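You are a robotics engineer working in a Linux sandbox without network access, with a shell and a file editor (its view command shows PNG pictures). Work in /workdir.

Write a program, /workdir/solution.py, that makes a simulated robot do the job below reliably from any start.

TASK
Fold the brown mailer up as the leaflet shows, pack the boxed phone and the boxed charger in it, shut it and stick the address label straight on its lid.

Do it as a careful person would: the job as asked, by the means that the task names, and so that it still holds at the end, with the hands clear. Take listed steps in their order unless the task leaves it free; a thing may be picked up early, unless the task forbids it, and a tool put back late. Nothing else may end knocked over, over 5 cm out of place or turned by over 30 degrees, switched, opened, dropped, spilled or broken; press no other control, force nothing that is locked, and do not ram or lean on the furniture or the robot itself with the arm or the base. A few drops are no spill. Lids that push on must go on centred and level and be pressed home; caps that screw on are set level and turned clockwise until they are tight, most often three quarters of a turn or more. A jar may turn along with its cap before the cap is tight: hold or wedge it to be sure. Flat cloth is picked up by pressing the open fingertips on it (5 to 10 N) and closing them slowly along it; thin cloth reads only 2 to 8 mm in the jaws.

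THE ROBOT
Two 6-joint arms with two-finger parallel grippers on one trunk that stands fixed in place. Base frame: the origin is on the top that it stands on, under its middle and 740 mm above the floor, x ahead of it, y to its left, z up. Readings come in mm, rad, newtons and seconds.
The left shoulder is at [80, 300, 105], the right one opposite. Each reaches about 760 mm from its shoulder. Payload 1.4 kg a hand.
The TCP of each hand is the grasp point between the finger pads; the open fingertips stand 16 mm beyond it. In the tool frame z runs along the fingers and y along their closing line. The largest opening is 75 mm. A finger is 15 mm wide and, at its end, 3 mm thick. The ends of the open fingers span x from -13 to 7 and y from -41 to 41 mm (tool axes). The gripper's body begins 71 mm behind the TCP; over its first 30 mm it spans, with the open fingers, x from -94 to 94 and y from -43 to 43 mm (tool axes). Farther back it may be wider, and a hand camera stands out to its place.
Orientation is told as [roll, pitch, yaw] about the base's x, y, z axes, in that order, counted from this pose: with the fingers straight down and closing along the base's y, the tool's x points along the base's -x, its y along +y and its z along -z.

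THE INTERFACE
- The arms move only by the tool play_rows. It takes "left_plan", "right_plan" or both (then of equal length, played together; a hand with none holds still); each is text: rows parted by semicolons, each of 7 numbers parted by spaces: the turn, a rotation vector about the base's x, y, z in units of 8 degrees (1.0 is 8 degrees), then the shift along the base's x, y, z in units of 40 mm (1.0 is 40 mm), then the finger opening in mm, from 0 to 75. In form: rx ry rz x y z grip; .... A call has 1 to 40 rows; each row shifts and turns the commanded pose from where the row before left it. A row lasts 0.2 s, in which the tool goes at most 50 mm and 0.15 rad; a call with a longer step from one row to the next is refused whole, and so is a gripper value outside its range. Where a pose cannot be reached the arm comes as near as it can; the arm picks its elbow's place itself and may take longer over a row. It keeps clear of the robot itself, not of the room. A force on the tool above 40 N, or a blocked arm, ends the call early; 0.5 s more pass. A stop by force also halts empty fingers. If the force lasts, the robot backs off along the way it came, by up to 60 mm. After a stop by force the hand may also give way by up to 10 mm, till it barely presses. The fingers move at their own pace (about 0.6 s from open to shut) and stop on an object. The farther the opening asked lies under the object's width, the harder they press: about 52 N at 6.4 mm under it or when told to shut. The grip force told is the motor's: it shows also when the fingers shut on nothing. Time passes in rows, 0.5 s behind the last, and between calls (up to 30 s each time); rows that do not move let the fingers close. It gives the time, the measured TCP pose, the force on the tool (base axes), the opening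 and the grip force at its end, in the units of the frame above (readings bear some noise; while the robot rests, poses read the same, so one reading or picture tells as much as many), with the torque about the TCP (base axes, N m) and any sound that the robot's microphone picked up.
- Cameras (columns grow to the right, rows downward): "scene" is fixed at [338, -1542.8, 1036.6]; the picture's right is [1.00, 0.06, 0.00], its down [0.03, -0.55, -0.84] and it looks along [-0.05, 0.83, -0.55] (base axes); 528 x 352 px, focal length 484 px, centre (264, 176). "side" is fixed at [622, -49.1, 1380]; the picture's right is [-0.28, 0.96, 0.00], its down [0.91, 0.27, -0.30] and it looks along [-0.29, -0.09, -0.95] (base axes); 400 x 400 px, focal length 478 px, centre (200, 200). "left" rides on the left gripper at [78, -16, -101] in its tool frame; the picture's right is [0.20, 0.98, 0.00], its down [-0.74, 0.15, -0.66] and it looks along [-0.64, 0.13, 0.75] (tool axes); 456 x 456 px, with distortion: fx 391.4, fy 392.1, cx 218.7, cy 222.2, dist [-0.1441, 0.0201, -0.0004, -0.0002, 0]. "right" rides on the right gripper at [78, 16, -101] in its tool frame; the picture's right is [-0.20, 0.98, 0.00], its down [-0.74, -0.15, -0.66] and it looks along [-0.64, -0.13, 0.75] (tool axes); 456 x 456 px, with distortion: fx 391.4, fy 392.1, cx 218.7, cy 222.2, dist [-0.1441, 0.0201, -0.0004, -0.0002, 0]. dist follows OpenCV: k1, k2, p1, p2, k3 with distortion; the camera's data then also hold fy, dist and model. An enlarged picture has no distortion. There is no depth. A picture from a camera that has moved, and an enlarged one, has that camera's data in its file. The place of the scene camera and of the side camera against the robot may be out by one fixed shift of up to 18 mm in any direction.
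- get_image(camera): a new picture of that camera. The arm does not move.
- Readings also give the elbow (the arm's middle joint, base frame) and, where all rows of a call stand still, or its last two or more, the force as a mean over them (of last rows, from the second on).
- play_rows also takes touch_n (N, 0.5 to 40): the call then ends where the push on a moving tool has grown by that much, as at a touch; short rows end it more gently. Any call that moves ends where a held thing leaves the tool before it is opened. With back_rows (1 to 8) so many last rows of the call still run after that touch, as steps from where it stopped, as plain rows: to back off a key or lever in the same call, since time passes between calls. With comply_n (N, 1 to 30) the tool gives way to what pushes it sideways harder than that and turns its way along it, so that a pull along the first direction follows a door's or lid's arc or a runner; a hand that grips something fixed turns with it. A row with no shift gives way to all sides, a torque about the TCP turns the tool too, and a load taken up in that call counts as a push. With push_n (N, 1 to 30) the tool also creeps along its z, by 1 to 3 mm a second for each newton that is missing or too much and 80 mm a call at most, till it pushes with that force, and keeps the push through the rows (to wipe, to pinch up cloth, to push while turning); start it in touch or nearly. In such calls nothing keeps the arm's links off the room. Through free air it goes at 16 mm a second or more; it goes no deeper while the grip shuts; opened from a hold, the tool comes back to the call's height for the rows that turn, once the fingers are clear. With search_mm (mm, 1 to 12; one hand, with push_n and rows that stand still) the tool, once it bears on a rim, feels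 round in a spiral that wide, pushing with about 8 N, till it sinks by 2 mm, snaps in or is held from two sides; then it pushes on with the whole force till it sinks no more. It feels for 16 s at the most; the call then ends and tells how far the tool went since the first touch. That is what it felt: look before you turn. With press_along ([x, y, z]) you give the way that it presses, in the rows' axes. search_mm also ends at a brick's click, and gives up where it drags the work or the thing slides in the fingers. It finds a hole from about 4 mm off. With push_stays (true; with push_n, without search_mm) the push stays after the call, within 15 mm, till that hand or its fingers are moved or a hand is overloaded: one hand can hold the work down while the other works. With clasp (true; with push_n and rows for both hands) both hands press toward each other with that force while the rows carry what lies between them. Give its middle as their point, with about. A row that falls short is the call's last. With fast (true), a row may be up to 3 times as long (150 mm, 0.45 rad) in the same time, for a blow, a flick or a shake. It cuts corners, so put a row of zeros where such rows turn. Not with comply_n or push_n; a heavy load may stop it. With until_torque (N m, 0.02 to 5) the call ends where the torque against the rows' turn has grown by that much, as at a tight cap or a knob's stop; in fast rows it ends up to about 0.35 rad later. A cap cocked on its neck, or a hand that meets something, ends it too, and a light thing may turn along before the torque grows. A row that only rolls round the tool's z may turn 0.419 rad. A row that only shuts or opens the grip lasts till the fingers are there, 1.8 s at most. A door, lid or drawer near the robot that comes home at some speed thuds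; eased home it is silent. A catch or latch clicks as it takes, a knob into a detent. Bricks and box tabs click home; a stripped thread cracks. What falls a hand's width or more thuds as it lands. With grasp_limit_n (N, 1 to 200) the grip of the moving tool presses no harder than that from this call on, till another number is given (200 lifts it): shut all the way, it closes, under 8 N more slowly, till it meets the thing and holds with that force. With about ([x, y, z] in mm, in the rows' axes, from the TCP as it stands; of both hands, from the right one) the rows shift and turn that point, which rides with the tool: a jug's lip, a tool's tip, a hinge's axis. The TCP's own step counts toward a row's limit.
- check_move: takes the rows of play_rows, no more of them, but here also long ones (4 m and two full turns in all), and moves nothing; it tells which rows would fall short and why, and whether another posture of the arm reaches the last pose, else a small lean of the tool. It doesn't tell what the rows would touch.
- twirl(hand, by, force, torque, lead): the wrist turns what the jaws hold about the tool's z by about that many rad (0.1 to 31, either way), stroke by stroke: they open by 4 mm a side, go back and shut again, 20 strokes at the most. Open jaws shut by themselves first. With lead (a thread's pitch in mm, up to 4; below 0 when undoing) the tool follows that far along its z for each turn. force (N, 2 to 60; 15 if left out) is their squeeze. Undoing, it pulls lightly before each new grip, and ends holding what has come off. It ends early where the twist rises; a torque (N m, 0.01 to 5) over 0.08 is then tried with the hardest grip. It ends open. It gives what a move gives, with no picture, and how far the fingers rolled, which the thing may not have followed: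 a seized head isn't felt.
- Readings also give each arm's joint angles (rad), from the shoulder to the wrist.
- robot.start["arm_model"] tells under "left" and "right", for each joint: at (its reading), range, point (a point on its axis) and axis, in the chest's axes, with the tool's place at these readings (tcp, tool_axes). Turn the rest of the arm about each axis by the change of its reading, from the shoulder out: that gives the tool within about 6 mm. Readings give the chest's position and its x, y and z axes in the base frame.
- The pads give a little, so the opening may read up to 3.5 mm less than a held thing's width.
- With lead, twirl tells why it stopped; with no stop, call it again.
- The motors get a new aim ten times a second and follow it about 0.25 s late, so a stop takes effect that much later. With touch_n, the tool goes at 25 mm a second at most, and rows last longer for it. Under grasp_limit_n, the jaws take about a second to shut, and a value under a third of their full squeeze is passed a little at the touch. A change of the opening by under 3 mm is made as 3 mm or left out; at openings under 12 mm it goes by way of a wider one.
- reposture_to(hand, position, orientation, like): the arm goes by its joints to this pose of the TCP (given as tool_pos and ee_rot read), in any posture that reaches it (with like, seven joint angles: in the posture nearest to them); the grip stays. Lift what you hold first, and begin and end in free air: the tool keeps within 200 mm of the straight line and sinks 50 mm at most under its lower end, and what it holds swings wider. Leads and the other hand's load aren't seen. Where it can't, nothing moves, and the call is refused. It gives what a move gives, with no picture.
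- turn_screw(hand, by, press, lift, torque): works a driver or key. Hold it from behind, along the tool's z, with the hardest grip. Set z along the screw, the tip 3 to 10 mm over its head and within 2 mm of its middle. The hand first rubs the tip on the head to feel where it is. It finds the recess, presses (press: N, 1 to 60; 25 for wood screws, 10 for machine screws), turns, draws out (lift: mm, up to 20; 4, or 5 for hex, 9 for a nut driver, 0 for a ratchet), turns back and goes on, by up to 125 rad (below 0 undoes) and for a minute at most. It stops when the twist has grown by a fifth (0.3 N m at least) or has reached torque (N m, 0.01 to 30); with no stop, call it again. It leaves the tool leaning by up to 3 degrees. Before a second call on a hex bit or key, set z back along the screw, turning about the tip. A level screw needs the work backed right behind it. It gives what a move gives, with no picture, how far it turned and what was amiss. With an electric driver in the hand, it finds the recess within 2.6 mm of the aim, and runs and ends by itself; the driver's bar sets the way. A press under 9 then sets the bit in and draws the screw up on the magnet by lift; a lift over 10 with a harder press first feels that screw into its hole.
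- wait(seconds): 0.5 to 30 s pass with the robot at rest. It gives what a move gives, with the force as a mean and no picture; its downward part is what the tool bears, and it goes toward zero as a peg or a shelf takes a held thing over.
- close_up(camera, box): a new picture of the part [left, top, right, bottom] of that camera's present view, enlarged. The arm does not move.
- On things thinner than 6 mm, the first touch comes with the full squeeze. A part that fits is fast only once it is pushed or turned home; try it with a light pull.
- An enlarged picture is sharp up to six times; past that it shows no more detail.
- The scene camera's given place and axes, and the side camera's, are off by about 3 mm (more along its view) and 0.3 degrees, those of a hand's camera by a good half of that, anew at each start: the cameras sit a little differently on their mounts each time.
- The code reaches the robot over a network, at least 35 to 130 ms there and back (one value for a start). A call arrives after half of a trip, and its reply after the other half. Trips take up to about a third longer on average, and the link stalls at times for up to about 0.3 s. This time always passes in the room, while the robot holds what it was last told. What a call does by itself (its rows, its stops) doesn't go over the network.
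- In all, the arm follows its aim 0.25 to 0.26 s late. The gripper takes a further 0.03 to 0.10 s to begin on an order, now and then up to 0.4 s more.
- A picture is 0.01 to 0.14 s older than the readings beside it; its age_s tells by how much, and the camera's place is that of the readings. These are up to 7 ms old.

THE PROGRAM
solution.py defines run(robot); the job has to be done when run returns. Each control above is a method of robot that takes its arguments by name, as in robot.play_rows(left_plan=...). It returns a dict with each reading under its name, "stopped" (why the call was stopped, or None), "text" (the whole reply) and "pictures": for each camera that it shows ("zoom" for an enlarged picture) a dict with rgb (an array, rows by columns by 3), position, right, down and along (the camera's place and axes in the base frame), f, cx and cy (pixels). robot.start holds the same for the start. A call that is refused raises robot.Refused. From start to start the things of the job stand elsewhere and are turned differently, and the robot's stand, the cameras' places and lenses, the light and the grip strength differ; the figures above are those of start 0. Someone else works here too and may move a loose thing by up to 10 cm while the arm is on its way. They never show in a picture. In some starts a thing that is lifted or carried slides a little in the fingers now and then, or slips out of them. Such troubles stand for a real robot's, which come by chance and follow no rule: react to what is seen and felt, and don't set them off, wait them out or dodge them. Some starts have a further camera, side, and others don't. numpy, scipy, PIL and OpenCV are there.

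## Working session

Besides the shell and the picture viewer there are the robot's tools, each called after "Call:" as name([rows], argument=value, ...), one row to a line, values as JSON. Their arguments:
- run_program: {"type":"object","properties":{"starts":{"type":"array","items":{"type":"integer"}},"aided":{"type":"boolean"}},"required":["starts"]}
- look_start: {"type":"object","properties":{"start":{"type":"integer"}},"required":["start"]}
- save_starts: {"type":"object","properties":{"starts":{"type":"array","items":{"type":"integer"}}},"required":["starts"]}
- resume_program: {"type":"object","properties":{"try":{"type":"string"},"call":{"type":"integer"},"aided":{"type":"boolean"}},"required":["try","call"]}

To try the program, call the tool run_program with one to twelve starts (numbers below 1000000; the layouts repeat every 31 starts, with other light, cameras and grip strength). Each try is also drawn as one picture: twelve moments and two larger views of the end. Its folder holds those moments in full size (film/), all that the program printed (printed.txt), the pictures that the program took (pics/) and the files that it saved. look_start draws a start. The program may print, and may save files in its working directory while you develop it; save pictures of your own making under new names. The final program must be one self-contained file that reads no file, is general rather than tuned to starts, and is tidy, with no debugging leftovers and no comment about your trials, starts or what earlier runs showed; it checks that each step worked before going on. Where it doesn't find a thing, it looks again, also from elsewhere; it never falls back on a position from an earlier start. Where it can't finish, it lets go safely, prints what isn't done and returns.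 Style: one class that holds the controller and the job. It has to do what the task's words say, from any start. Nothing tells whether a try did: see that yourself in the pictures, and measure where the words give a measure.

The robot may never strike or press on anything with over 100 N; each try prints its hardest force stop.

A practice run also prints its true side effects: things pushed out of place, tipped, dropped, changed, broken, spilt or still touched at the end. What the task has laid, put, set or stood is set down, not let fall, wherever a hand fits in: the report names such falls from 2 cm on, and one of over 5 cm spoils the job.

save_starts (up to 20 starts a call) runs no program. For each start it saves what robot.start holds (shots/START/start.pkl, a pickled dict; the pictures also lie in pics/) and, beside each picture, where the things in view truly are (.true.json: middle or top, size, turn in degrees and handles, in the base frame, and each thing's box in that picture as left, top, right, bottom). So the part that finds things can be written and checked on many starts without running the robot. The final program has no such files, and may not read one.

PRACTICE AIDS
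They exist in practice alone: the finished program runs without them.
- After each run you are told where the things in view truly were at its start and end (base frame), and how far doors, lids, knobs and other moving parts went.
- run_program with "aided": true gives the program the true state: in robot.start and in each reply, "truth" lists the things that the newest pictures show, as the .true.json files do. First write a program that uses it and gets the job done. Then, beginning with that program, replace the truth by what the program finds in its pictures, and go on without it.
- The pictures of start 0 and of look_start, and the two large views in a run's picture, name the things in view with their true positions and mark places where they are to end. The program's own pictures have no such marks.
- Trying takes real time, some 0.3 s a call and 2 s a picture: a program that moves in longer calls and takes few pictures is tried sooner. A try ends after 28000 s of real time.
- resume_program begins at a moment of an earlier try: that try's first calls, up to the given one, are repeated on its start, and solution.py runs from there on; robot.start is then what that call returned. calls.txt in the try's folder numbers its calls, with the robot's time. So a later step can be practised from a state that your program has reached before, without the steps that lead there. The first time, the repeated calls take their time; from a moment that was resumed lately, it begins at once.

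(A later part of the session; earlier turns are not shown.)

```bash
cd /workdir; cat src/c_plan.py src/f_place.py
```

```text
    # ---------------------------------------------------------------- keeping clear

    def balls(self, hand, target, joints, opening, loaded=True):
        """The hand, what it holds and its arm as balls; the first four are the ends of the fingers."""
        arm, load = self.arms[hand], self.held.load if loaded and hand not in self.free_hands() else []
        parts = np.vstack([np.repeat(FINGER, 2, 0), PALM, vec(*HAND_CAMERA) * [1, -OUTWARD[hand], 1, 1], *load])
        finger = np.r_[np.tile(SIDES, len(FINGER)), np.zeros(len(parts) - 2 * len(FINGER))]
        parts[finger < 0, 1] *= -1
        spread = np.multiply.outer(opening, finger / 2)[..., None] * target[..., None, :3, 1]
        lift, bend, pitch = np.moveaxis(np.exp(-1j * np.cumsum((joints - arm.at)[..., 1:4, None], -2)), -2, 0)
        shoulder, elbow, knuckle, wrist = arm.plane
        upper, fore = (elbow - shoulder) * lift, (knuckle - elbow) * bend
        spots = shoulder + np.concatenate([upper * np.linspace(0.5, 1, 3),
                                           upper + fore * np.linspace(0.06 + 0.2j, 1, 6),
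                                           upper + fore + (wrist - knuckle + vec(0, 62)) * pitch], -1)
        level = spots.real * np.exp(1j * arm.sense[0] * joints[..., :1])
        centres = np.concatenate([apply(target, parts[:, :3]) + spread,
                                  arm.foot + vec(level.real, level.imag, spots.imag)], -2)
        return vec(*np.moveaxis(centres, -1, 0), np.r_[parts[:, 3], np.full(spots.shape[-1], 40.0)])

    def balls_at(self, hand, target, opening=0.0):
        return self.balls(hand, target, self.solve(hand, target)[0], opening)

    def balls_now(self, hand, loaded=True):
        return self.balls(hand, self.tool(hand), self.joints(hand), self.opening(hand), loaded)

    def room_blocks(self, skip=()):
        """The table, the robot's pole and shoulders, all that lies behind and beside it, and the things."""
        blocks = [block(WORLD, (-500, -1500, -60), (min(self.edge, 900), 1500, 0)),
                  block(WORLD, (-50, -50, 0), (50, 50, 900)), block(WORLD, (-500, -1500, 0), (-60, 1500, 500)),
                  *[block(shift(self.arms[hand].foot), (-42, -42, 0), (42, 42, 145)) for hand in HANDS],
                  block(WORLD, (-500, self.wall - 8, -300), (1500, 1500, 900))]
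        if self.last_seen is None:
            return blocks + [block(WORLD, (170, -1500, 0), (900, 1500, SIZES['feeder'][2]))]
        sizes = {name: np.add(size, np.multiply((20, 20, 12), name == 'label')) for name, size in SIZES.items()}
        return blocks + [block(frame, sizes[name] * (-0.5, -0.5, 0), sizes[name] * (0.5, 0.5, 1))
                         for name, frame in self.things.items() if name not in skip]

    def surroundings(self, box=None, folds=None, skip=()):
        """The room's blocks and the mailer's panels, as they are or as they will be."""
        box, blocks = self.box if box is None else box, self.room_blocks(skip)
        for name, panel in panel_poses({**self.folds, **(folds or {})}).items():
            if name not in skip and box is not None:
                low, high = np.min(PANELS[name][3], 0), np.max(PANELS[name][3], 0) - (25 * (name[0] == 'wing'), 0)
                blocks.append(block(box @ panel, (*low, 0), (*high, CARD)))
        return np.stack(np.broadcast_arrays(*blocks, WORLD if box is None else box)[:-1], -3)

    def trouble(self, hand, target, blocks, opening=0.0, other=None, margin=5.0):
        """Zero where the arm reaches a pose with room to spare, and the greater the less it does."""
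        joints, room = self.solve(hand, target)
        balls = self.balls(hand, target, joints, opening)
        trouble = short_of(room, margin) ** 2 + (short_of(gaps(balls[..., 4:, :], blocks), margin) ** 2).sum(-1) / 4
        return trouble if other is None else trouble + short_of(apart(balls, other), margin + 4) ** 2 / 4

    def route(self, hand, first, last, blocks, opening, wary):
        """Poses through free air from one pose to another, along which every joint turns evenly; None if none."""
        weight, (low, high) = np.degrees(vec(7, 7, 6, 4, 3.5, 2)), self.limits(hand)
        ends, other = np.clip(self.solve(hand, np.array([first, last]))[0], low, high), self.balls_now(OTHER[hand])

        def steps(a, b, size):
            return np.linspace(a, b, int(norm((b - a) * weight) / size) + 2)[1:]

        def clearance(joints):
            balls = self.balls(hand, self.forward(hand, joints), joints, opening)
            return np.min([gaps(balls, blocks).min(-1), apart(balls, other) + 8, 6 * self.unfolded(joints)], 0)

        def free(a, b, margin):
            joints = steps(a, b, 18)
            near_ends = (end_gaps - 2 + 0.1 * norm((joints[:, None] - ends) * weight)).min(1)
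            return (clearance(joints) >= np.minimum(margin, near_ends)).all()

        def sample():
            lifted = shift(vec(*self.random.normal(0, 60, 2), self.random.uniform(0, 220))) @ between(
                first, last, np.clip(self.random.uniform(-0.3, 1.3), 0, 1))
            spread = self.random.normal(0, self.random.choice([0.1, 0.3, 0.6]), 6)
            return np.clip(self.solve(hand, lifted)[0] + spread, low + 0.07, high - 0.07)

        def search(margin, tries):
            if free(*ends, margin):
                return list(ends)
            trees = [[[end]] for end in ends]
            for _ in range(tries):
                joints, reached = sample(), []
                for tree in trees:
                    way = tree[norm((np.array([way[-1] for way in tree]) - joints) * weight).argmin()]
                    for end in (joints, steps(way[-1], joints, 90)[0]):
                        if free(way[-1], end, margin):
                            tree.append(way + [end])
                            reached += [tree[-1]] * (end is joints)
                            break
                if len(reached) == 2:
                    return shorten(reached[0] + reached[1][-2::-1], margin)
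            return None

        def shorten(way, margin):
            for _ in range(4):
                way = way[:1] + [q for a, b in zip(way, way[1:]) for q in steps(a, b, 90)]
                short, k = way[:1], 0
                while k < len(way) - 1:
                    k = next(n for n in range(len(way) - 1, k, -1) if n == k + 1 or free(way[k], way[n], margin))
                    short.append(way[k])
                way = short[::-1]
            return way

        end_gaps = clearance(ends)
        way = wary and search(45, 300) or search(24, 150) or search(12, 300) or search(4, 400)
        return way and [*self.forward(hand, np.vstack([steps(a, b, 42) for a, b in zip(way, way[1:])]))[:-1], last]

    def travel(self, hand, goal, grip=None, blocks=None):
        """Move a hand through free air as near to a goal as it reaches, and make up for what the arm falls short."""
        (joints, room), (low, high) = self.solve(hand, goal), self.limits(hand)
        if room < 1:
            goal = self.forward(hand, np.clip(joints, low + 0.03, high - 0.03))
        blocks = self.surroundings() if blocks is None else blocks
        grip = self.grip[hand] if grip is None else grip
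        for attempt in range(3):
            self.anchor(hand)
            path = self.route(hand, self.aim[hand], goal, blocks, grip, attempt > 0)
            require(path, f'the {hand} arm finds no free way')
            if self.move(hand, *path, grip=grip, step=45):
                self.anchor(hand)
                return norm(self.tip(hand) - apply(goal, TIP)) < 2.5 or self.move(hand, goal)
        raise RuntimeError(f'the {hand} arm was stopped on its way')

    # ---------------------------------------------------------------- choosing a way and a place

    def overhang(self, at, targets, margin):
        """The cost of a stop below the table's top that isn't well beyond its edge."""
        return short_of(apply(targets, at.point)[..., 0] - self.edge, margin + 11) ** 2 / 4 * (at.place[2] < 0)

    def crowding(self, option, boxes):
        """The cost of the mailer standing, at each pose, in the way of the hand that fetches a thing."""
        if self.held or not option.fetch:
            return np.zeros(len(boxes))
        return (short_of(gaps(option.fetch.balls, self.surroundings(boxes)[:, -len(PANELS):]), 8) ** 2).sum(-1) / 4

    def screen(self, option, hand, boxes, margin):
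        """Roughly what a way would cost a hand with the mailer at each of many poses."""
        worst, hold = self.crowding(option, boxes), option.hold

        def judge(hand, at, choices, costs, skip):
            live = np.flatnonzero(worst < HOPELESS)
            targets = boxes[live, None] @ choices
            costs = costs + short_of(self.solve(hand, targets)[1], margin) ** 2
            best = targets[np.arange(len(live)), costs.argmin(1)]
            costs = costs.min(1) + self.overhang(at, best, margin)
            hopeful = costs < HOPELESS
            blocks = self.surroundings(boxes[live[hopeful]], at.folds, {*PANELS} - {'lid', 'flap'} | {*skip})
            balls = self.balls_at(hand, best[hopeful], at.opening)[:, 5::2]
            costs[hopeful] += (short_of(gaps(balls, blocks), margin - 6) ** 2).sum(-1) / 4
            worst[live] = np.maximum(worst[live], costs)

        for at in option.stops[2::2] + option.stops[:2]:
            turns = np.unique(np.vstack([(0, 0, 0), np.diag(at.give), -np.diag(at.give)]), axis=0)
            judge(hand, at, tip_pose(at.axes @ rotation(turns), at.place, at.point), turns.any(1), option.skip)
        if hold:
            axes = hold.axes[::1 + 4 * (len(hold.axes) > 40)]
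            judge(OTHER[hand], stop(hold.spot, None, folds=option.stops[hold.start].folds), tip_pose(axes, hold.spot),
                  (3 + hold.force) * (1 + axes[:, 2, 2]), hold.skip)
        return worst + option.cost

    def plan(self, hand, stops, skip, box, margin):
        """The poses of a hand's stops, each turned from its wished axes no more than it must be, and their costs."""
        poses, costs = [], []
        for at in stops:
            blocks, change = self.surroundings(box, at.folds, skip), np.zeros(3)
            turns = np.unique(grid(*[(-1, 0, 1)] * 3) * np.minimum(at.give, 20), axis=0)
            for size in (0, 1, 0.7, 0.35, 0.15):
                changes = change + size * turns[:None if size else 1]
                targets = box @ tip_pose(at.axes @ rotation(changes), at.place, at.point)
                cost = (self.trouble(hand, targets, blocks, at.opening, None, margin)
                        + ((changes / np.maximum(at.give, 1e-6)) ** 2).sum(1))
                change = changes[cost.argmin()]
                if cost.min() < 0.05:
                    break
            poses.append(targets[cost.argmin()])
            costs.append(cost.min() + self.overhang(at, poses[-1], margin))
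        return np.array(poses), np.array(costs)

    def plan_hold(self, task, margin):
        """The other hand's pose that holds the mailer best and is clear of the work, and its cost."""
        hold, hand = task.way.hold, OTHER[task.hand]
        offsets = np.unique(grid((-1, 0, 1), (-1, -0.5, 0, 0.5, 1), [0]) * hold.play, axis=0)
        poses = task.box @ tip_pose(hold.axes[:, None], hold.spot + offsets).reshape(-1, 4, 4)
        costs = np.add.outer((3 + hold.force) * (1 + hold.axes[:, 2, 2]), (norm(offsets) / 35) ** 2).ravel()
        costs += (short_of(self.solve(hand, poses)[1], margin + 3) ** 2
                  + short_of(self.solve(hand, backed(poses, 60))[1], 3) ** 2
                  + short_of(self.edge - apply(poses, TIP)[:, 0], 20 * bool(hold.force)) ** 2)
        worst, wished = np.zeros(len(poses)), self.balls_at(hand, poses[costs.argmin()])
        work = [(self.balls_at(task.hand, target, at.opening), at) for target, at in zip(task.poses, task.way.stops)]
        for rank, (busy, at) in enumerate(sorted(work[hold.start:], key=lambda pair: apart(wished, pair[0]))):
            live = np.argsort(costs + worst)[:max(40, 600 >> rank)]
            poses, costs, worst = poses[live], costs[live], worst[live]
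            blocks = self.surroundings(task.box, at.folds, hold.skip)
            flanks = short_of(gaps(self.balls_at(hand, poses)[:, 8:22], blocks), 14) ** 2
            worst = np.maximum(worst, self.trouble(hand, poses, blocks, 0, busy, margin) + flanks.sum(-1) / 40)
        best = np.argmin(costs + worst)
        return poses[best], costs[best] + worst[best]

    def best_task(self, ways, box, margin):
        """The cheapest of some ways with the mailer at a pose, planned for both hands."""
        options = [(option, hand) for option in ways for hand in option.hands]
        rough = [self.screen(*option, box[None], margin)[0] for option in options]
        best = Record(cost=3 * HOPELESS)
        for k in np.argsort(rough)[:4]:
            if rough[k] < best.cost - 1 or best.cost > GOOD and rough[k] < 3 * HOPELESS:
                option, hand = options[k]
                poses, costs = self.plan(hand, option.stops, option.skip, box, margin)
                cost = option.cost + max(*costs, *self.crowding(option, box[None]))
                task = Record(way=option, hand=hand, box=box, poses=poses, hold=None, cost=cost)
                if option.hold and task.cost < HOPELESS:
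                    task.hold, cost = self.plan_hold(task, margin)
                    task.cost += cost
                best = min(best, task, key=lambda task: task.cost)
        return best

    def outlook(self, ways, boxes, margin):
        return np.min([self.screen(option, hand, boxes, margin) for option in ways for hand in option.hands]
                      + [np.full(len(boxes), np.inf)], 0)

    def leeway(self, boxes):
        """How far the mailer at each pose is from the things around it, and from tipping over the table's edge."""
        points = self.mailer_points(WORLD)[::3]
        stands = [block(shift(foot), (-50, -50, 8), (50, 50, 400)) for foot in (
            (0, 0, 0), *[self.arms[hand].foot for hand in HANDS])]
        low = vec(*np.moveaxis(apply(boxes, points), -1, 0), 0)
        return np.min([gaps(low, np.array(self.room_blocks()[5:])).min(-1),
                       gaps(low[:, points[:, 2] > 12], np.array(stands)).min(-1, initial=99),
                       self.edge - 40 - apply(boxes, points.mean(0))[:, 0],
                       self.edge - 65 * ('phone' in self.finished) - boxes[:, 0, 3]], 0)

    def places(self, yaws):
        """Poses where the mailer may lie, turned by these angles; the first is the present one. Also their leeway."""
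        x, y, yaw = grid(np.arange(-195, 200, 15), np.arange(-540, 541, 30), yaws).T
        boxes = flat_pose(x + self.box[0, 3], y + self.box[1, 3], yaw + yaw_of(self.box))
        order = np.argsort(norm(vec(x, y, yaw)))
        within = (boxes[order, 0, 3] > 205) & (abs(boxes[order, 1, 3]) < 420) & (boxes[order, 0, 3] < self.edge)
        boxes = boxes[order[within | (order == order[0])]]
        leeway = np.concatenate([self.leeway(part) for part in np.array_split(boxes, 20)])
        free = leeway > min(3, leeway[0] - 1)
        return boxes[free], leeway[free]

    def pinchable(self):
        return self.folds['front'] > 50 and self.folds['lid'] < 25

    def grips(self):
        """Ways to take the mailer along, each with its hands' poses in the mailer's frame.

        One hand pinches the front wall once that stands. Else one presses on the mailer, or two where it is to turn.
        """
        if self.pinchable():
            side, along, lean = grid(SIDES, (-25, 25, 55), (0, 14, 28)).T
            poses = tip_pose(tool_axes(90 * side, lean), vec(66.4 + 35 * cos(self.folds['front']), side * along, 36.5))
            return [{hand: grip} for hand in self.free_hands() for grip in poses]
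        all_axes, left = tool_axes(*grid(range(0, 360, 45), (0, 16, 32)).T), np.sign(self.box[1, 1])
        if self.fast:
            return [{hand: tip_pose(axes, vec(0, 0, 72))} for hand in self.free_hands() for axes in all_axes
                    if self.is_shut(self.folds)]
        teams = [*zip(HANDS), HANDS] if self.folds['back'] < 20 else zip(HANDS)
        return [{hand: tip_pose(axes, vec(x, 125 * left * OUTWARD[hand] * (len(hands) - 1), 8)) for hand in hands}
                for hands in teams for x in (-40, 40) for axes in all_axes]

    def carries(self):
        """Where the mailer can be brought, at what cost, and a function that brings it to one of these places."""
        boxes, leeway = self.places(range(-180, 180, 10) if self.pinchable() else range(-50, 51, 10))
        count, yaws = len(boxes), yaw_of(boxes)
        spots = vec(boxes[:, 0, 3] / 15, boxes[:, 1, 3] / 30, 5.73 * cos(yaws), 5.73 * sin(yaws))
        first, second = cKDTree(spots).query_pairs(1.75, output_type='ndarray').T
        lengths = (norm(spots[first] - spots[second]) / (12 if self.pinchable() else 4)
                   + (short_of(leeway[first] + leeway[second], 36) / 25) ** 2)
        blocks = self.surroundings(boxes, skip=set(PANELS) - ({'lid', 'flap'} if self.folds['lid'] < 80 else {'floor'}))
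        grips, edges = [None, *self.grips()], [np.zeros((0, 3))]
        for layer, hands in enumerate(grips[1:], 1):
            able = np.ones(count, bool)
            for hand, grip in hands.items():
                able &= (self.solve(hand, boxes @ grip)[1] > 6) & (self.solve(hand, boxes @ backed(grip, 45))[1] > 2)
                able[able] = gaps(self.balls_at(hand, boxes[able] @ grip)[:, 5::2], blocks[able]).min(-1) > 8
                able &= apply(boxes @ grip, TIP)[:, 0] < self.edge - 25 + 130 * self.pinchable()
            turning = self.pinchable() or len(hands) > 1
            both = able[first] & able[second] & (turning | (abs(yaws[first] - yaws[second]) < 1))
            here = np.flatnonzero(able)
            edges += [vec(count * layer + first[both], count * layer + second[both], lengths[both]),
                      vec(here, count * layer + here, 3.5 + len(hands) / 2 + 2 * grip[2, 2])]
        starts, ends, lengths = np.concatenate(edges).T
        graph = csr_matrix((lengths, (starts.astype(int), ends.astype(int))), (count * len(grips),) * 2)
        costs, before = dijkstra(graph, False, 0, return_predecessors=True)

        def bring(node):
            path = [node]
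            while path[0]:
                path.insert(0, before[path[0]])
            for layer, nodes in groupby(path, lambda node: node // count):
                if layer and not self.carry(grips[layer], boxes[np.array([*nodes]) % count]):
                    break

        return boxes, costs[:count] + (short_of(leeway, 20) / 10) ** 2, bring

    def find_place(self, ways, later, limit):
        """A function that brings the mailer to where a step and those after it go best; None if none beats `limit`."""
        boxes, costs, bring = self.carries()
        nodes, own = np.flatnonzero(costs[1:] < limit) + 1, np.full(len(boxes), np.inf)
        own[nodes] = self.outlook(ways, boxes[nodes], 9)
        nodes = np.flatnonzero(own < HOPELESS)
        costs[nodes] += self.prospect(later, boxes[nodes], 9)
        hopes, best = costs + own, None
        for _ in range(25):
            node = hopes.argmin()
            if hopes[node] > limit - 1:
                break
            cost = self.best_task(ways, boxes[node], 8).cost
            if cost < HOPELESS and cost + costs[node] < limit:
                best, limit = partial(bring, node), cost + costs[node]
            unlike = norm(vec(*(boxes - boxes[node])[:, :2, 3].T / 40, wrap(yaw_of(boxes) - yaw_of(boxes[node])) / 14))
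            hopes += np.clip(cost - own[node], 0, 20) * np.exp(-unlike ** 2)
            hopes[node] = np.inf
        return best

    def prospect(self, later, boxes, margin):
        """What it costs that later steps go badly, or not at all, with the mailer at each pose."""
        return sum(np.minimum(step.weight, self.outlook(step.ways(), boxes, margin) / 2) for step in later)

    # ---------------------------------------------------------------- doing a task

    def make_room(self, hand, poses, blocks=None):
        """Park the other hand clear of where this one is about to go."""
        balls = self.balls_at(hand, np.array([self.tool(hand), *poses]), 40).reshape(-1, 4)
        self.park(OTHER[hand], self.mailer_points()[::12], blocks, balls)

    def set_hold(self, task):
        """Bring the other hand to its hold; the push is raised in steps, since it overshoots."""
        hand, force = OTHER[task.hand], task.way.hold.force
        self.travel(hand, backed(task.hold, 60), 0)
        require(task.way.hold.start or self.in_place(), 'the mailer was moved')
        require(self.move(hand, task.hold, step=10), 'the holding hand was stopped')
        for push in range(min(force, 7), force + 1, 7) if force else ():
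            if not self.press(hand, push, 5):
                self.press(hand, push / 2)
                break
            if norm(self.force(hand)) > 23:
                break

    def lift_hold(self, task):
        if task.way.hold and norm((self.tool(OTHER[task.hand]) - task.hold)[:3, 3]) < 40:
            self.withdraw(OTHER[task.hand], 60)

    def follow(self, task):
        """Take a hand through its stops. Where it is stopped before its way out, it goes back the way it came."""
        hand, stops, hold = task.hand, task.way.stops[:task.way.until], task.way.hold
        if hold and not hold.start:
            self.make_room(OTHER[hand], [backed(task.hold, 60), task.hold])
            self.set_hold(task)
            self.travel(hand, task.poses[0], stops[0].opening)
        else:
            self.make_room(hand, task.poses)
            self.travel(hand, task.poses[0], stops[0].opening)
            require(self.in_place(), 'the mailer was moved')
        first, openings = 1, [at.opening for at in stops]
        for end, at in enumerate(stops[1:], 2):
            if not (at.firm or at.then or end == len(stops) or stops[end].firm):
                continue
            poses, grips = task.poses[first:end], openings[first:end]
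            if at.firm:
                arrived = self.strain(hand, poses[0], at.firm, grips)
            else:
                arrived = self.move(hand, *poses, grip=grips, step=8)
            reached = first + norm((poses - self.tool(hand))[:, :3, 3]).argmin()
            if not arrived and hold and f'({OTHER[hand]} hand)' in self.reading['text']:
                self.anchor(OTHER[hand])
                self.press(OTHER[hand], hold.force / 2, 5)
                arrived = self.move(hand, *task.poses[reached:end], grip=openings[reached:end], step=8)
            if not arrived:
                way_out = slice(reached - 1, None, -1)
                if end == len(stops):
                    way_out = slice(reached, None)
                    self.lift_hold(task)
                self.move(hand, *task.poses[way_out], grip=openings[way_out], step=8)
                break
            if at.then:
                at.then(task)
            first = end
        if end == len(stops):
            self.folds.update(task.way.result)
        self.lift_hold(task)

    def pause(self, seconds):
        return lambda task: self.wait(seconds)

    def carry(self, grips, boxes):
        """Slide the mailer through poses by some hands' grips, and return whether it came to the last."""
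        for hand, grip in grips.items():
            if hand == next(iter(grips)):
                self.make_room(hand, boxes[::2] @ grip, self.surroundings(boxes[::2]).reshape(-1, 4, 4))
            self.travel(hand, self.box @ backed(grip, 45), 40 * self.pinchable())
        require(self.in_place(), 'the mailer was moved')
        poses = np.array([self.box, *boxes[1:]]) @ grip
        if all(self.move(hand, self.box @ grip) for hand, grip in grips.items()):
            if self.pinchable():
                self.move(hand, grip=0)
                self.move(hand, *raised(poses, 7), poses[-1], step=9)
            else:
                pressed = {'push_n': 11, 'press_along': [0, 0, -1], 'step': 5, 'both': len(grips) > 1}
                self.move(hand, *poses[[0] * 7], *poses, **pressed)
                self.nudge(hand, self.lag(hand) * (1, 1, 0), rest=2, **pressed)
            box = self.tool(hand) @ inverse(grip)
            self.box = flat_pose(*box[:2, 3], yaw_of(box))
        for hand in grips:
            self.move(hand, grip=30 * self.pinchable())
            self.withdraw(hand, 50)
        self.look()
        return norm((self.box - boxes[-1])[:2, 3]) < 20 and abs(wrap(yaw_of(self.box) - yaw_of(boxes[-1]))) < 10
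```

```bash
cd /workdir; cat src/g_fold.py src/h_job.py
```

```text
    # ---------------------------------------------------------------- folding

    def riding(self, name, folds, place, axes, give, **more):
        """A stop that is given in the flat blank's frame and rides with a panel."""
        panel = panel_poses({**self.folds, **folds})[name]
        return stop(apply(panel, place), panel[:3, :3] @ axes, give, folds, **more)

    def bear(self, end, task):
        """Press a leaning wall nearly flat and keep it there, so that it springs back to upright."""
        for _ in range(14):
            force = rotate(inverse(self.box), self.force(task.hand))
            tip = apply(inverse(self.box), self.tip(task.hand)) + GIVE_PER_N * force
            angle = bearing(vec(end * tip[0] - 66.4, tip[2] - CARD / 2))
            if angle > 153 or norm(force) > 34:
                break
            along, across = vec(end * cos(angle), 0, sin(angle)), vec(-end * sin(angle), 0, cos(angle))
            ahead = min(7, 160 - angle) * across + np.clip(force @ along / 2, -4, 4) * along
            if not self.nudge(task.hand, rotate(self.box, ahead), step=4):
                break
        self.wait(10)

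    def front_ways(self):
        """Hook a fingertip under the front wall, where it hangs over the table's edge, and raise it."""
        for side, y in product(SIDES, (-80, -45, 45, 80)):
            def at(place, angle):
                return stop(place, tool_axes(180, 0.3 * angle - 35, side * (45 - 0.1 * angle)), (10, 10, 10),
                            {'front': angle}, point=(6, 0, 16))
            stops = [at(place, 0) for place in ((160, y, 30), (150, y, -15), (116, y, -15))]
            stops += [at(wall_point(1, a, 48, y) - (14 * sin(a), 0, 1.5), a) for a in range(0, 121, 20)]
            stops[-1].then = self.pause(2)
            stops += [at(wall_point(1, 80, 60, y, 12), 68), at(wall_point(1, 70, 85, y, 25), 68)]
            yield way(stops, FRONT, brace((-20, y / 2, 7), (25, 60)), abs(y) / 60, {'front': 62})

    def back_ways(self):
        """Hook a fingertip under the flap, where it hangs over the table's edge, and raise lid and back wall as one.

        A lid that has given way at its own crease stands clear, and the fingertip goes under the wall itself.
        """
        radius, aside = (224, 57) if self.folds['lid'] < 35 else (44, 82)
        for side, lean in product(SIDES, (0, 15, 30)):
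            def at(place, angle):
                return stop(place, pitched_axes(side, lean, -56), (10, 10, 10), {'back': angle})
            y = -side * aside
            stops = [at((-66.4 - radius - out, y, z), 0) for out, z in ((58, 28), (48, -15), (0, -15))]
            stops += [at(wall_point(-1, a, radius, y, 2), a) for a in range(5, 111, 15)]
            stops[-1].then = self.pause(3)
            stops += [at(wall_point(-1, 85, radius, y, 5), 85), at(wall_point(-1, 65, radius + 10, y, 40), 62)]
            yield way(stops, BACK, LID_BRACE, lean / 20, {'back': 62})

    def crease_ways(self, end):
        """Fold a raised wall far over from its outer face."""
        name, radius = WALLS[end], 55 - 5 * end
        for side, lean, y in product(SIDES, (0, 20), (-25, 25)):
            def at(angle, behind, fold=90):
                return stop(wall_point(end, angle, radius, y, behind), pitched_axes(side, lean, 52 * end), (10, 12, 12),
                            {name: min(angle, fold)})
            start = self.folds[name]
            stops = [at(start + 10, 45, start), *[at(angle, -2) for angle in np.linspace(start, 135, 5)]]
            stops[-1].then, stops[-1].folds[name] = partial(self.bear, end), 120 + 30 * end
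            stops += [at(130, 2), at(105, 2), at(80, 2), at(80, 30)]
            touched, hold = (FRONT, brace((-22, y, 7), (8, 30))) if end > 0 else (BACK, LID_BRACE)
            yield way(stops, touched, hold, lean / 20, dict(zip(touched, (92, -38, -38, -28))))

    def ear_ways(self, end, side):
        """Push an ear round from its outer face, far beyond square."""
        name = (WALLS[end] + ' ear', side)
        start = min(0, self.folds[name])

        def at(angle, radius=50, height=None, behind=4, fold=None, **more):
            height = height or np.interp(angle, (60, 130), (16, 24))
            place = apply(panel_poses({WALLS[end]: 90, name: angle})[name],
                          (end * (66.4 + height), side * (104.8 + radius), -behind))
            roll = side * np.interp(fold or angle, (60, 130), (52, 25))
            return stop(place, rolled_axes(20, roll), (10, 15, 20), **more)

        stops = [at(start, 60, 70, 32), at(start, behind=28), *map(at, np.linspace(start, 150, 8)[:-1]),
                 at(150, firm=15, then=self.pause(10)), at(125), at(100), at(80, 50, 75, fold=130)]
        yield way(stops, [name], brace((10, -40 * side, 7), (20, 30)), result={name: 90})

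    def side_ways(self, side):
        """Raise a side from beyond the table's edge, and roll its inner wall down with one finger on each wall."""
        walls = [(part, side) for part in ('outer', 'rim', 'inner')]

        def at(x, y, z, roll=54, **more):
            return stop((x, side * y, z), rolled_axes(25, side * roll), (0, 12 + roll / 7, 0), **more)

        def around(inner, outer, **more):
            return astride(*[vec(15, side * y, z) for y, z in (inner, outer)], rolled_axes(25, 0), **more)

        stops = [at(end * x, 94, z) for end in SIDES for x, z in ((54, 82), (52, 53), (28, 51), (26, 82))]
        stops += [at(-42, 265, 30), at(-42, 260, -12), at(-42, 212, -12)]
        stops += [at(min(15, 1.2 * a - 42), 108.2 + 103 * cos(a) - 14 * sin(a) * (a < 60), 1.5 + 103 * sin(a))
                  for a in (10, 30, 50, 70, 88)]
        if self.folds['outer', side] > 25:
            stops = [around((130, 135), (180, 80)), around((100, 115), (150, 60))]
        stops += [around(inner, outer, firm=15) for inner, outer in (
            ((84, 94), (124, 54)), ((84, 78), (114, 50)), ((91, 68), (111, 50)), ((94, 57), (110, 46)))]
        stops += [around((95, 51), (110, 43), firm=15, then=self.crease_rim), around((88, 30), (111, 28), firm=5),
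                  at(15, 105.5, 27, -5, opening=24, firm=1, then=self.latch), at(15, 105, 95, 0, opening=30)]
        yield way(stops, walls + [('front ear', side), ('back ear', side)], brace((10, -40 * side, 7), (20, 30)),
                  result=dict(zip(walls, (90, 81, 99))))

    def roll(self, side, task):
        self.heard = ''
        self.follow(task)
        if 'click' in self.heard:
            latched = {**dict.fromkeys((*task.way.skip, *WALLS.values()), 90), **task.way.result}
            self.folds.update(latched)
            self.fast.update(latched)

    def crease_rim(self, task):
        """Wedge the fingers down over a double wall, so that it keeps its fold at the top and not further down."""
        self.move(task.hand, grip=0, rest=6, grasp_limit_n=10)
        if self.nudge(task.hand, vec(0, 0, -18), step=2):
            self.wait(5)
        self.move(task.hand, grip=24, grasp_limit_n=200)

    def latch(self, task):
        """Squeeze a double wall until its tabs are over their slots, then ease the grip and stroke it down."""
        hand, start = task.hand, self.aim[task.hand]
        for depth, squeeze in ((0, 6), (3, 3)):
            if 'click' in self.heard:
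                break
            self.move(hand, raised(start, depth), step=4)
            self.move(hand, raised(start, depth - 8), grip=0, step=2)
            self.move(hand, rest=4, grasp_limit_n=squeeze)
            if 'click' not in self.heard:
                self.move(hand, raised(start, -18), step=2)
            self.move(hand, grip=24, rest=2, grasp_limit_n=200)

    def flap_ways(self):
        """Pinch the flap from its end and turn it far over."""
        start, lid = self.folds['flap'], self.folds['lid']
        for side, slant in product(SIDES, (65, 50)):
            axes = axes_along(vec(cos(slant), -side * sin(slant), 0), vec(sin(slant), side * cos(slant), 0))

            def at(angle, opening=0, back=0, then=None):
                return self.riding('flap', {'flap': angle, 'lid': lid - angle / 10},
                                   (-273, 45 * side, 1.5) - back * axes[:, 2], axes,
                                   (10, 15, 10) if back else (0, 5, 0), opening=opening, then=then)
            stops = [at(start, 36, 70), at(start, 36), *map(at, np.linspace(start, 122, 8)[:-1]),
                     at(122, then=self.pause(10)), at(105), at(88), at(70), at(70, 30), at(70, 30, 62)]
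            yield way(stops, ['flap', 'lid'], brace((20, -55 * side, 7), (10, 15)), (65 - slant) / 15, {'flap': 70})

    def wing_ways(self, side):
        """Push a wing round with one finger, and nip it nearly flat against the lid with the other behind the lid."""
        name = ('wing', side)
        for camera, slant in product(SIDES, (80, 62)):
            axes = axes_along(vec(cos(slant), -side * sin(slant), 0), camera * vec(sin(slant), side * cos(slant), 0))

            def at(out, height, opening=60, tilt=8, sway=0, **more):
                place = (np.interp(out, (-20, 20), (-195, -168)), side * (96.4 + out), height - opening / 2)
                return self.riding('lid', {'lid': self.folds['lid'] + sway}, place,
                                   rotation((side * tilt, 0, 0)) @ axes, (6, 8, 0), opening=opening, **more)

            stops = [at(85, -22), at(40, -18), at(35, 14, sway=12, firm=12), at(24, 27, sway=12, firm=12),
                     at(10, 37, sway=7)]
            if self.folds[name] > 45:
                stops = [at(70, 36)]
            stops += [at(-12, 37), at(-32, 28, 40, 4), at(-36, 6, 12, 0, firm=1, then=self.pause(4)),
                      at(-32, 28, 40, 4), at(-5, 34), at(30, 34), at(70, 34)]
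            yield way(stops, [name, 'lid'], brace((-25, 30 * side, 7), (15, 40)), (80 - slant) / 18, {name: 92})

    def shut_ways(self):
        """Curl the flap in between the open fingers and press the lid down, with the other hand behind the mailer.

        A lid that stands open is creased first. The fingertip then bears on the root of the flap and toward the
        lid's crease, which holds the mailer down.
        """
        start, flap = 90 - self.folds['lid'], self.folds['flap']
        for side, lean in product(SIDES, (0, 14, 28)):
            def over(rise, above=2, short=8, then=None):
                pitch = np.interp(rise, (20, 110), (-5, -20))
                place = flap_point(rise, flap, 14, above, short) - 14 * vec(cos(pitch), 0, -sin(pitch))
                return stop(place, pitched_axes(side, lean, pitch), (8, 15, 15), {'lid': 90 - rise}, 28, then=then)

            def around(rise, curl=120, above=0, slope=None, opening=None, **more):
                first = lid_point(rise, 32, 1.5 + above)
                span = flap_point(rise, curl, 36) - first
                if slope is not None:
                    span = (opening or norm(span)) * vec(cos(slope), 0, sin(slope))
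                return astride(first, first + span, pitched_axes(side, lean, 0), folds={'lid': 90 - rise}, **more)

            crease = [over(start, 30, 0), *map(over, np.linspace(start, 14, 8)[:-1]), over(14, then=self.pause(6)),
                      over(26), over(40), over(52, 25)] if start > 65 else []
            rest = 51 if crease else start
            stops = [*crease, around(rest, above=25, slope=rest - 48, opening=75)]
            stops += [around(rise, curl, firm=25)
                      for rise, curl in ((38, flap), (37, 92), (34, 120), (26, 120), (19, 120))]
            stops += [around(17, slope=-15, firm=1), around(10, slope=5, firm=25),
                      around(1, slope=5, firm=25, then=lambda task: self.press(task.hand, 8, 6)),
                      around(1, above=40, slope=5)]
            hold = brace((-70, 0, 36), (0, 40), pitched_axes(*grid(SIDES, (0, 20, 35), [-35]).T), force=0,
                         skip=['back'], start=len(crease))
            yield way(stops, ['front', *LID], hold, lean / 12, {'lid': 39} if crease else {'lid': 90, 'flap': 90},
                      until=len(crease) or None)

    # ---------------------------------------------------------------- packing and labelling

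    def best_grasp(self, name, hand, grasps, opening, offsets):
        """Which of some grasps on a thing suits a hand best, also when shifted by each offset, and its cost.

        The earlier grasps are preferred.
        """
        if name not in self.things:
            return None, np.inf
        poses = self.things[name] @ shift([(0, 0, 0), *offsets])[:, None] @ grasps
        costs = self.trouble(hand, poses, np.array(self.room_blocks([name])), opening, margin=4).max(0)
        costs += np.arange(len(grasps)) / 5
        best = costs.argmin()
        return Record(grasp=grasps[best], balls=self.balls_at(hand, poses[0, best], opening)), costs[best]

    def come_near(self, name, hand, near, opening):
        """Take a hand to a pose in a thing's frame, and return that frame as it is seen from there."""
        was = self.things[name]
        self.make_room(hand, [was @ near])
        self.travel(hand, was @ near, opening)
        top = apply(was, [(0, 0, SIZES[name][2])])
        views = [self.snap(hand), *[self.zoom(camera, top, 170) for camera in self.fixed_cameras]]
        require(self.find_thing(name, views, was) and norm(((self.things[name] - was) @ near)[:3, 3]) < 12,
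                f'the {name} was moved')
        return self.things[name]

    def take_up(self, name, task, centres, radius):
        """Note that a hand holds a thing, which some balls in the thing's frame stand for."""
        grasp = task.way.fetch.grasp
        self.held = Record(name=name, hand=task.hand, way=task.way, origin=self.things.pop(name) @ grasp,
                           load=vec(*apply(inverse(grasp), centres).T, radius))

    def pack_ways(self, name):
        """Set a boxed thing across the mailer's floor, or on the phone."""
        base, width = CARD + SIZES['phone'][2] * (name != 'phone'), SIZES[name][1]
        for hand, lean in product(HANDS, (0, -10, 10, -20, 20, 30, 40)):
            roll, along, end = grid((0, -10, 10), (10, 0, 20, -10), SIDES).T
            grasps = tip_pose(tool_axes(90 - 90 * end, lean, roll), vec(along * end, 0, 5))
            fetch, cost = self.best_grasp(name, hand, grasps, width + 19, [(0, 0, 55)])
            for side in SIDES if cost < 2 * GOOD else ():
                def at(height, give, opening=width - 6, then=None):
                    along = apply(fetch.grasp, TIP)[0] * np.sign(fetch.grasp[0, 0])
                    return stop((5, side * (along + 5), height), tool_axes(90 * side, lean), give,
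                                opening=opening, then=then)
                stops = [at(95, (10, 12, 0)), at(62, (4, 6, 0)), at(base + 8, (0, 0, 0), then=self.set_down),
                         at(base + 28, (2, 3, 0), width + 12), at(80, (10, 12, 0), width + 12)]
                yield way(stops, LID[2:] if self.folds['lid'] > -22 else (), cost=cost + abs(lean) / 14, hands=[hand],
                          fetch=fetch)

    def pick_up(self, name, task):
        """Take a boxed thing by its long sides."""
        hand, grasp, (length, width, _) = task.hand, task.way.fetch.grasp, SIZES[name]
        goal = self.come_near(name, hand, raised(backed(grasp, 25), 25), width + 19) @ grasp
        if self.move(hand, backed(goal, 25), goal, step=8) and self.strain(hand, goal, 8, within=1.5):
            self.move(hand, grip=width - 6, rest=2)
        if self.grasps(hand, name):
            self.take_up(name, task, vec(np.linspace(-0.5, 0.5, 5) * (length - width / 2), 0, 9), width / 2)
        self.move(hand, backed(goal, 25), raised(backed(goal, 25), 35), step=8,
                  grip=None if self.held else width + 19)
        require(self.held, f'the fingers missed the {name}')

    def set_down(self, task):
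        """Lower the held thing until it is borne, and let go of it."""
        require(self.held, 'the hand is empty')
        self.move(task.hand, rest=3, push_n=3, press_along=[0, 0, -1])
        name, self.held = self.held.name, None
        self.finished.add(name)
        self.move(task.hand, grip=SIZES[name][1] + 12)

    def pack(self, name, task):
        if not self.held:
            self.pick_up(name, task)
        self.follow(task)

    def find_again(self, name):
        """Find a thing that has been lost from sight; one that has slipped into the mailer may stay there."""
        require(self.seek(name), f'the {name} was not found')
        corners = apply(inverse(self.box) @ self.things[name], grid((-0.5, 0.5), (-0.5, 0.5), [0]) * SIZES[name])
        if name != 'label' and (abs(corners[:, :2]) < (70, 106)).all():
            self.finished.add(name)
            del self.things[name]

    def label_ways(self):
        """Lay the label on the lid from the end that the fingers hold; the other hand sticks it down."""
        for hand, side, slant in product(HANDS, SIDES, (0, 20)):
            def grasp(tilt, height):
                axes = rotation((0, 0, -side * slant)) @ axes_along(vec(0, side * cos(tilt), -sin(tilt)), (-1, 0, 0))
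                return tip_pose(axes, vec(36, -16 * side, height), (0, 0, 16))

            grasps = np.array([grasp(tilt, 73) for tilt in range(25, 50, 5)])
            fetch, cost = self.best_grasp('label', hand, grasps, 26, [(25, -25 * side, 5), PEEL[-1]])
            for tilt, yaw in product((28, 40), (0, 180)) if cost < 2 * GOOD else ():
                frame = flat_pose(0, LABEL_ASIDE, yaw) @ shift((0, 0, 66))

                def at(x, y, z, give=(0, 0, 0), **more):
                    target = frame @ shift((x, -side * y, z)) @ grasp(tilt, 6)
                    return stop(apply(target, TIP), target[:3, :3], give, **more)

                hang = 46 * sin(tilt)
                stops = [at(0, 0, 75, (15, 15, 15)),
                         at(0, 0, hang + 12, firm=8, then=partial(self.straighten, grasp(0, 66), frame)),
                         at(0, 0, hang + 6, firm=8), at(0, 0, hang - 8, firm=8),
                         at(0, 2, 0, firm=8, then=self.stick), at(0, 2, 5, opening=12, firm=1),
                         at(24, 32, 11, opening=12, firm=1), at(24, 32, 35, (10, 10, 10), opening=12)]
                hold = brace(apply(frame, (-18, 8 * side, 4)), (6, 6), force=5, skip=['lid'], start=4)
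                yield way(stops, ['lid'], hold, cost + tilt / 14 - 2 + slant / 20, hands=[hand], fetch=fetch)

    def straighten(self, grasp, goal, task):
        """See how the label lies in the fingers, and shift the stops that lay it on to make up for that."""
        frame, goal = self.tool(task.hand) @ inverse(grasp), task.box @ goal
        points = apply(frame, grid((-0.5, 0.5), (-0.5, 0.5), [1]) * SIZES['stuck label'])
        views = [self.zoom(camera, points) for camera in self.fixed_cameras]
        for attempt in range(3):
            views = [view for view in views if unit(apply(inverse(frame), view.eye[:3, 3]) - (0, 0, 66))[2] > 0.45]
            support, seen = self.settle_thing('stuck label', views, frame) if views else (0, frame)
            if support > 0.45:
                task.poses[:] = goal @ inverse(seen) @ frame @ inverse(goal) @ task.poses
                break
            views += self.watch(points) if attempt < 2 else []

    def stick(self, task):
        self.held = None
        with suppress(RuntimeError):
            self.set_hold(task)

    def label(self, task):
        """Pinch the label where it overhangs the feeder, peel it off, and lay it on."""
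        if not self.held:
            hand, grasp = task.hand, task.way.fetch.grasp
            frame = self.come_near('label', hand, shift(vec(25, np.copysign(25, grasp[1, 3]), 5)) @ grasp, 30)
            self.move(hand, frame @ grasp, step=6)
            self.strain(hand, frame @ grasp, 8, within=1)
            self.move(hand, grip=0, rest=2)
            self.move(hand, *frame @ shift(PEEL) @ grasp, step=4)
            self.take_up('label', task, [(-20, 0, 70), (15, 0, 70)], 38)
        self.follow(task)

    def rub_ways(self):
        """Press the label down from end to end."""
        frame = flat_pose(0, LABEL_ASIDE, 0) if self.label_place is None else self.label_place
        for camera, lean in product(range(0, 360, 90), (0, 20)):
            opening = 0 if camera % 180 else 30
            stops = [stop(apply(frame, (x, 0, z)), tool_axes(camera, lean), (0, 10, 25), opening=opening)
                     for x in range(-36, 37, 18) for z in (76, 59, 76)]
            stops[-1].then = lambda task: self.finished.add('rubbing')
            yield way([stop(stops[0].place + (0, 0, 30), stops[0].axes, (10, 10, 25)), *stops], ['lid'],
                      cost=lean / 10 + camera % 180 / 45)

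    # ---------------------------------------------------------------- the job

    def stages(self):
        """The steps in their order; those of one stage are best done with the mailer in one place."""
        def step(name, ways, done, run=self.follow, weight=5, thing=None):
            return Record(name=name, ways=lambda: list(ways()), done=done, run=run, weight=weight, thing=thing,
                          tries=0, moves=0)

        def fold(name, ways, hinge, least, weight=5, covered=lambda: False):
            new = step(name, ways, lambda: self.folds[hinge] > least - 3 * new.tries or covered(), weight=weight)
            return new

        yield [fold('raise the front wall', self.front_ways, 'front', 54)]
        yield [fold('raise the back wall', self.back_ways, 'back', 45),
               *[fold(f'crease the {WALLS[end]} wall', partial(self.crease_ways, end), WALLS[end], 83, 3 + 2 * end)
                 for end in (-1, 1)]]
        boxes, costs, _ = self.carries()
        for side in sorted(SIDES, key=lambda side: min(costs + self.outlook([*self.side_ways(side)], boxes, 9))):
            yield [*[fold(f'fold a {WALLS[end]} ear in', partial(self.ear_ways, end, side), (WALLS[end] + ' ear', side),
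                          75, covered=lambda: self.folds['outer', side] > 25) for end in SIDES],
                   step('roll a side wall in', partial(self.side_ways, side), lambda: ('inner', side) in self.fast,
                        partial(self.roll, side), 9)]
        yield [fold('fold the flap', self.flap_ways, 'flap', 54),
               *[fold('fold a wing', partial(self.wing_ways, side), ('wing', side), 80) for side in SIDES]]
        yield [*[step(f'pack the {name}', partial(self.pack_ways, name), partial(self.finished.issuperset, [name]),
                      partial(self.pack, name), 9, name) for name in ('phone', 'charger')],
               step('shut the lid', self.shut_ways, lambda: self.is_shut(self.folds), weight=12),
               step('stick the label on', self.label_ways, lambda: self.label_place is not None, self.label, 20,
                    'label'),
               step('press the label down', self.rub_ways, lambda: 'rubbing' in self.finished, weight=0)]

    def attempt(self, step, later):
        """Make one try at a step and look at the outcome, or else find what it needs or move the mailer for it."""
        if step.thing and step.thing not in self.things and not self.held:
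            step.tries += 2
            return self.find_again(step.thing)
        ways = [self.held.way] if self.held else step.ways()
        task = self.best_task(ways, self.box, 5)
        cost = task.cost + np.sum(self.prospect(later, self.box[None], 5))
        if cost > GOOD * (1 + step.moves) and step.moves < 6:
            bring = self.find_place(ways, later, min(cost, 2 * HOPELESS))
            if bring:
                step.moves += 1
                return bring()
        require(task.cost < HOPELESS, 'the arms find no way to do it')
        step.run(task)
        self.look(task.way.skip)
        step.tries += 1

    def back_off(self):
        """Draw back each hand that is at the mailer or at a thing."""
        self.anchor(*HANDS)
        for hand in HANDS:
            if gaps(self.balls_now(hand)[:4], self.surroundings()).min() < 20:
                self.withdraw(hand, 50)

    def do_stage(self, stage):
        """Work on the first step of a stage that isn't seen to be done, until there is none."""
        setbacks = []
        while todo := [step for step in stage if not step.done()]:
            require(todo[0].tries < 6, f'cannot {todo[0].name}: six tries failed')
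            require(len(setbacks) < 8, f'cannot {todo[0].name}: {setbacks and setbacks[-1]}')
            try:
                self.attempt(todo[0], todo[1:])
            except self.failures as failure:
                setbacks.append(failure)
                with suppress(*self.failures):
                    self.back_off()
                    self.look(HINGES)

    def let_go(self):
        """Put a held thing back where it was taken from, and take both hands clear."""
        self.back_off()
        if self.held:
            hand, origin = self.held.hand, self.held.origin
            self.travel(hand, raised(origin, 60))
            self.move(hand, origin, step=6)
            self.held = None
            self.move(hand, grip=self.opening(hand) + 15)
            self.withdraw(hand, 60)

    def undone(self):
        straight = 'rubbing' in self.finished and abs(wrap(yaw_of(self.label_place), 180)) < 6
        parts = {'folding the mailer': all(('inner', side) in self.fast for side in SIDES),
                 'packing the phone': 'phone' in self.finished, 'packing the charger': 'charger' in self.finished,
                 'shutting the mailer': self.is_shut(self.folds), 'sticking the label on straight': straight}
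        return [part for part, done in parts.items() if not done]

    def work(self):
        try:
            self.survey()
            for stage in self.stages():
                self.do_stage(stage)
        except Exception as failure:
            print(f'Giving up: {failure}.')
            with suppress(*self.failures):
                self.let_go()
        if self.undone():
            print(f'Not done: {", ".join(self.undone())}.')


def run(robot):
    MailerJob(robot).work()
```

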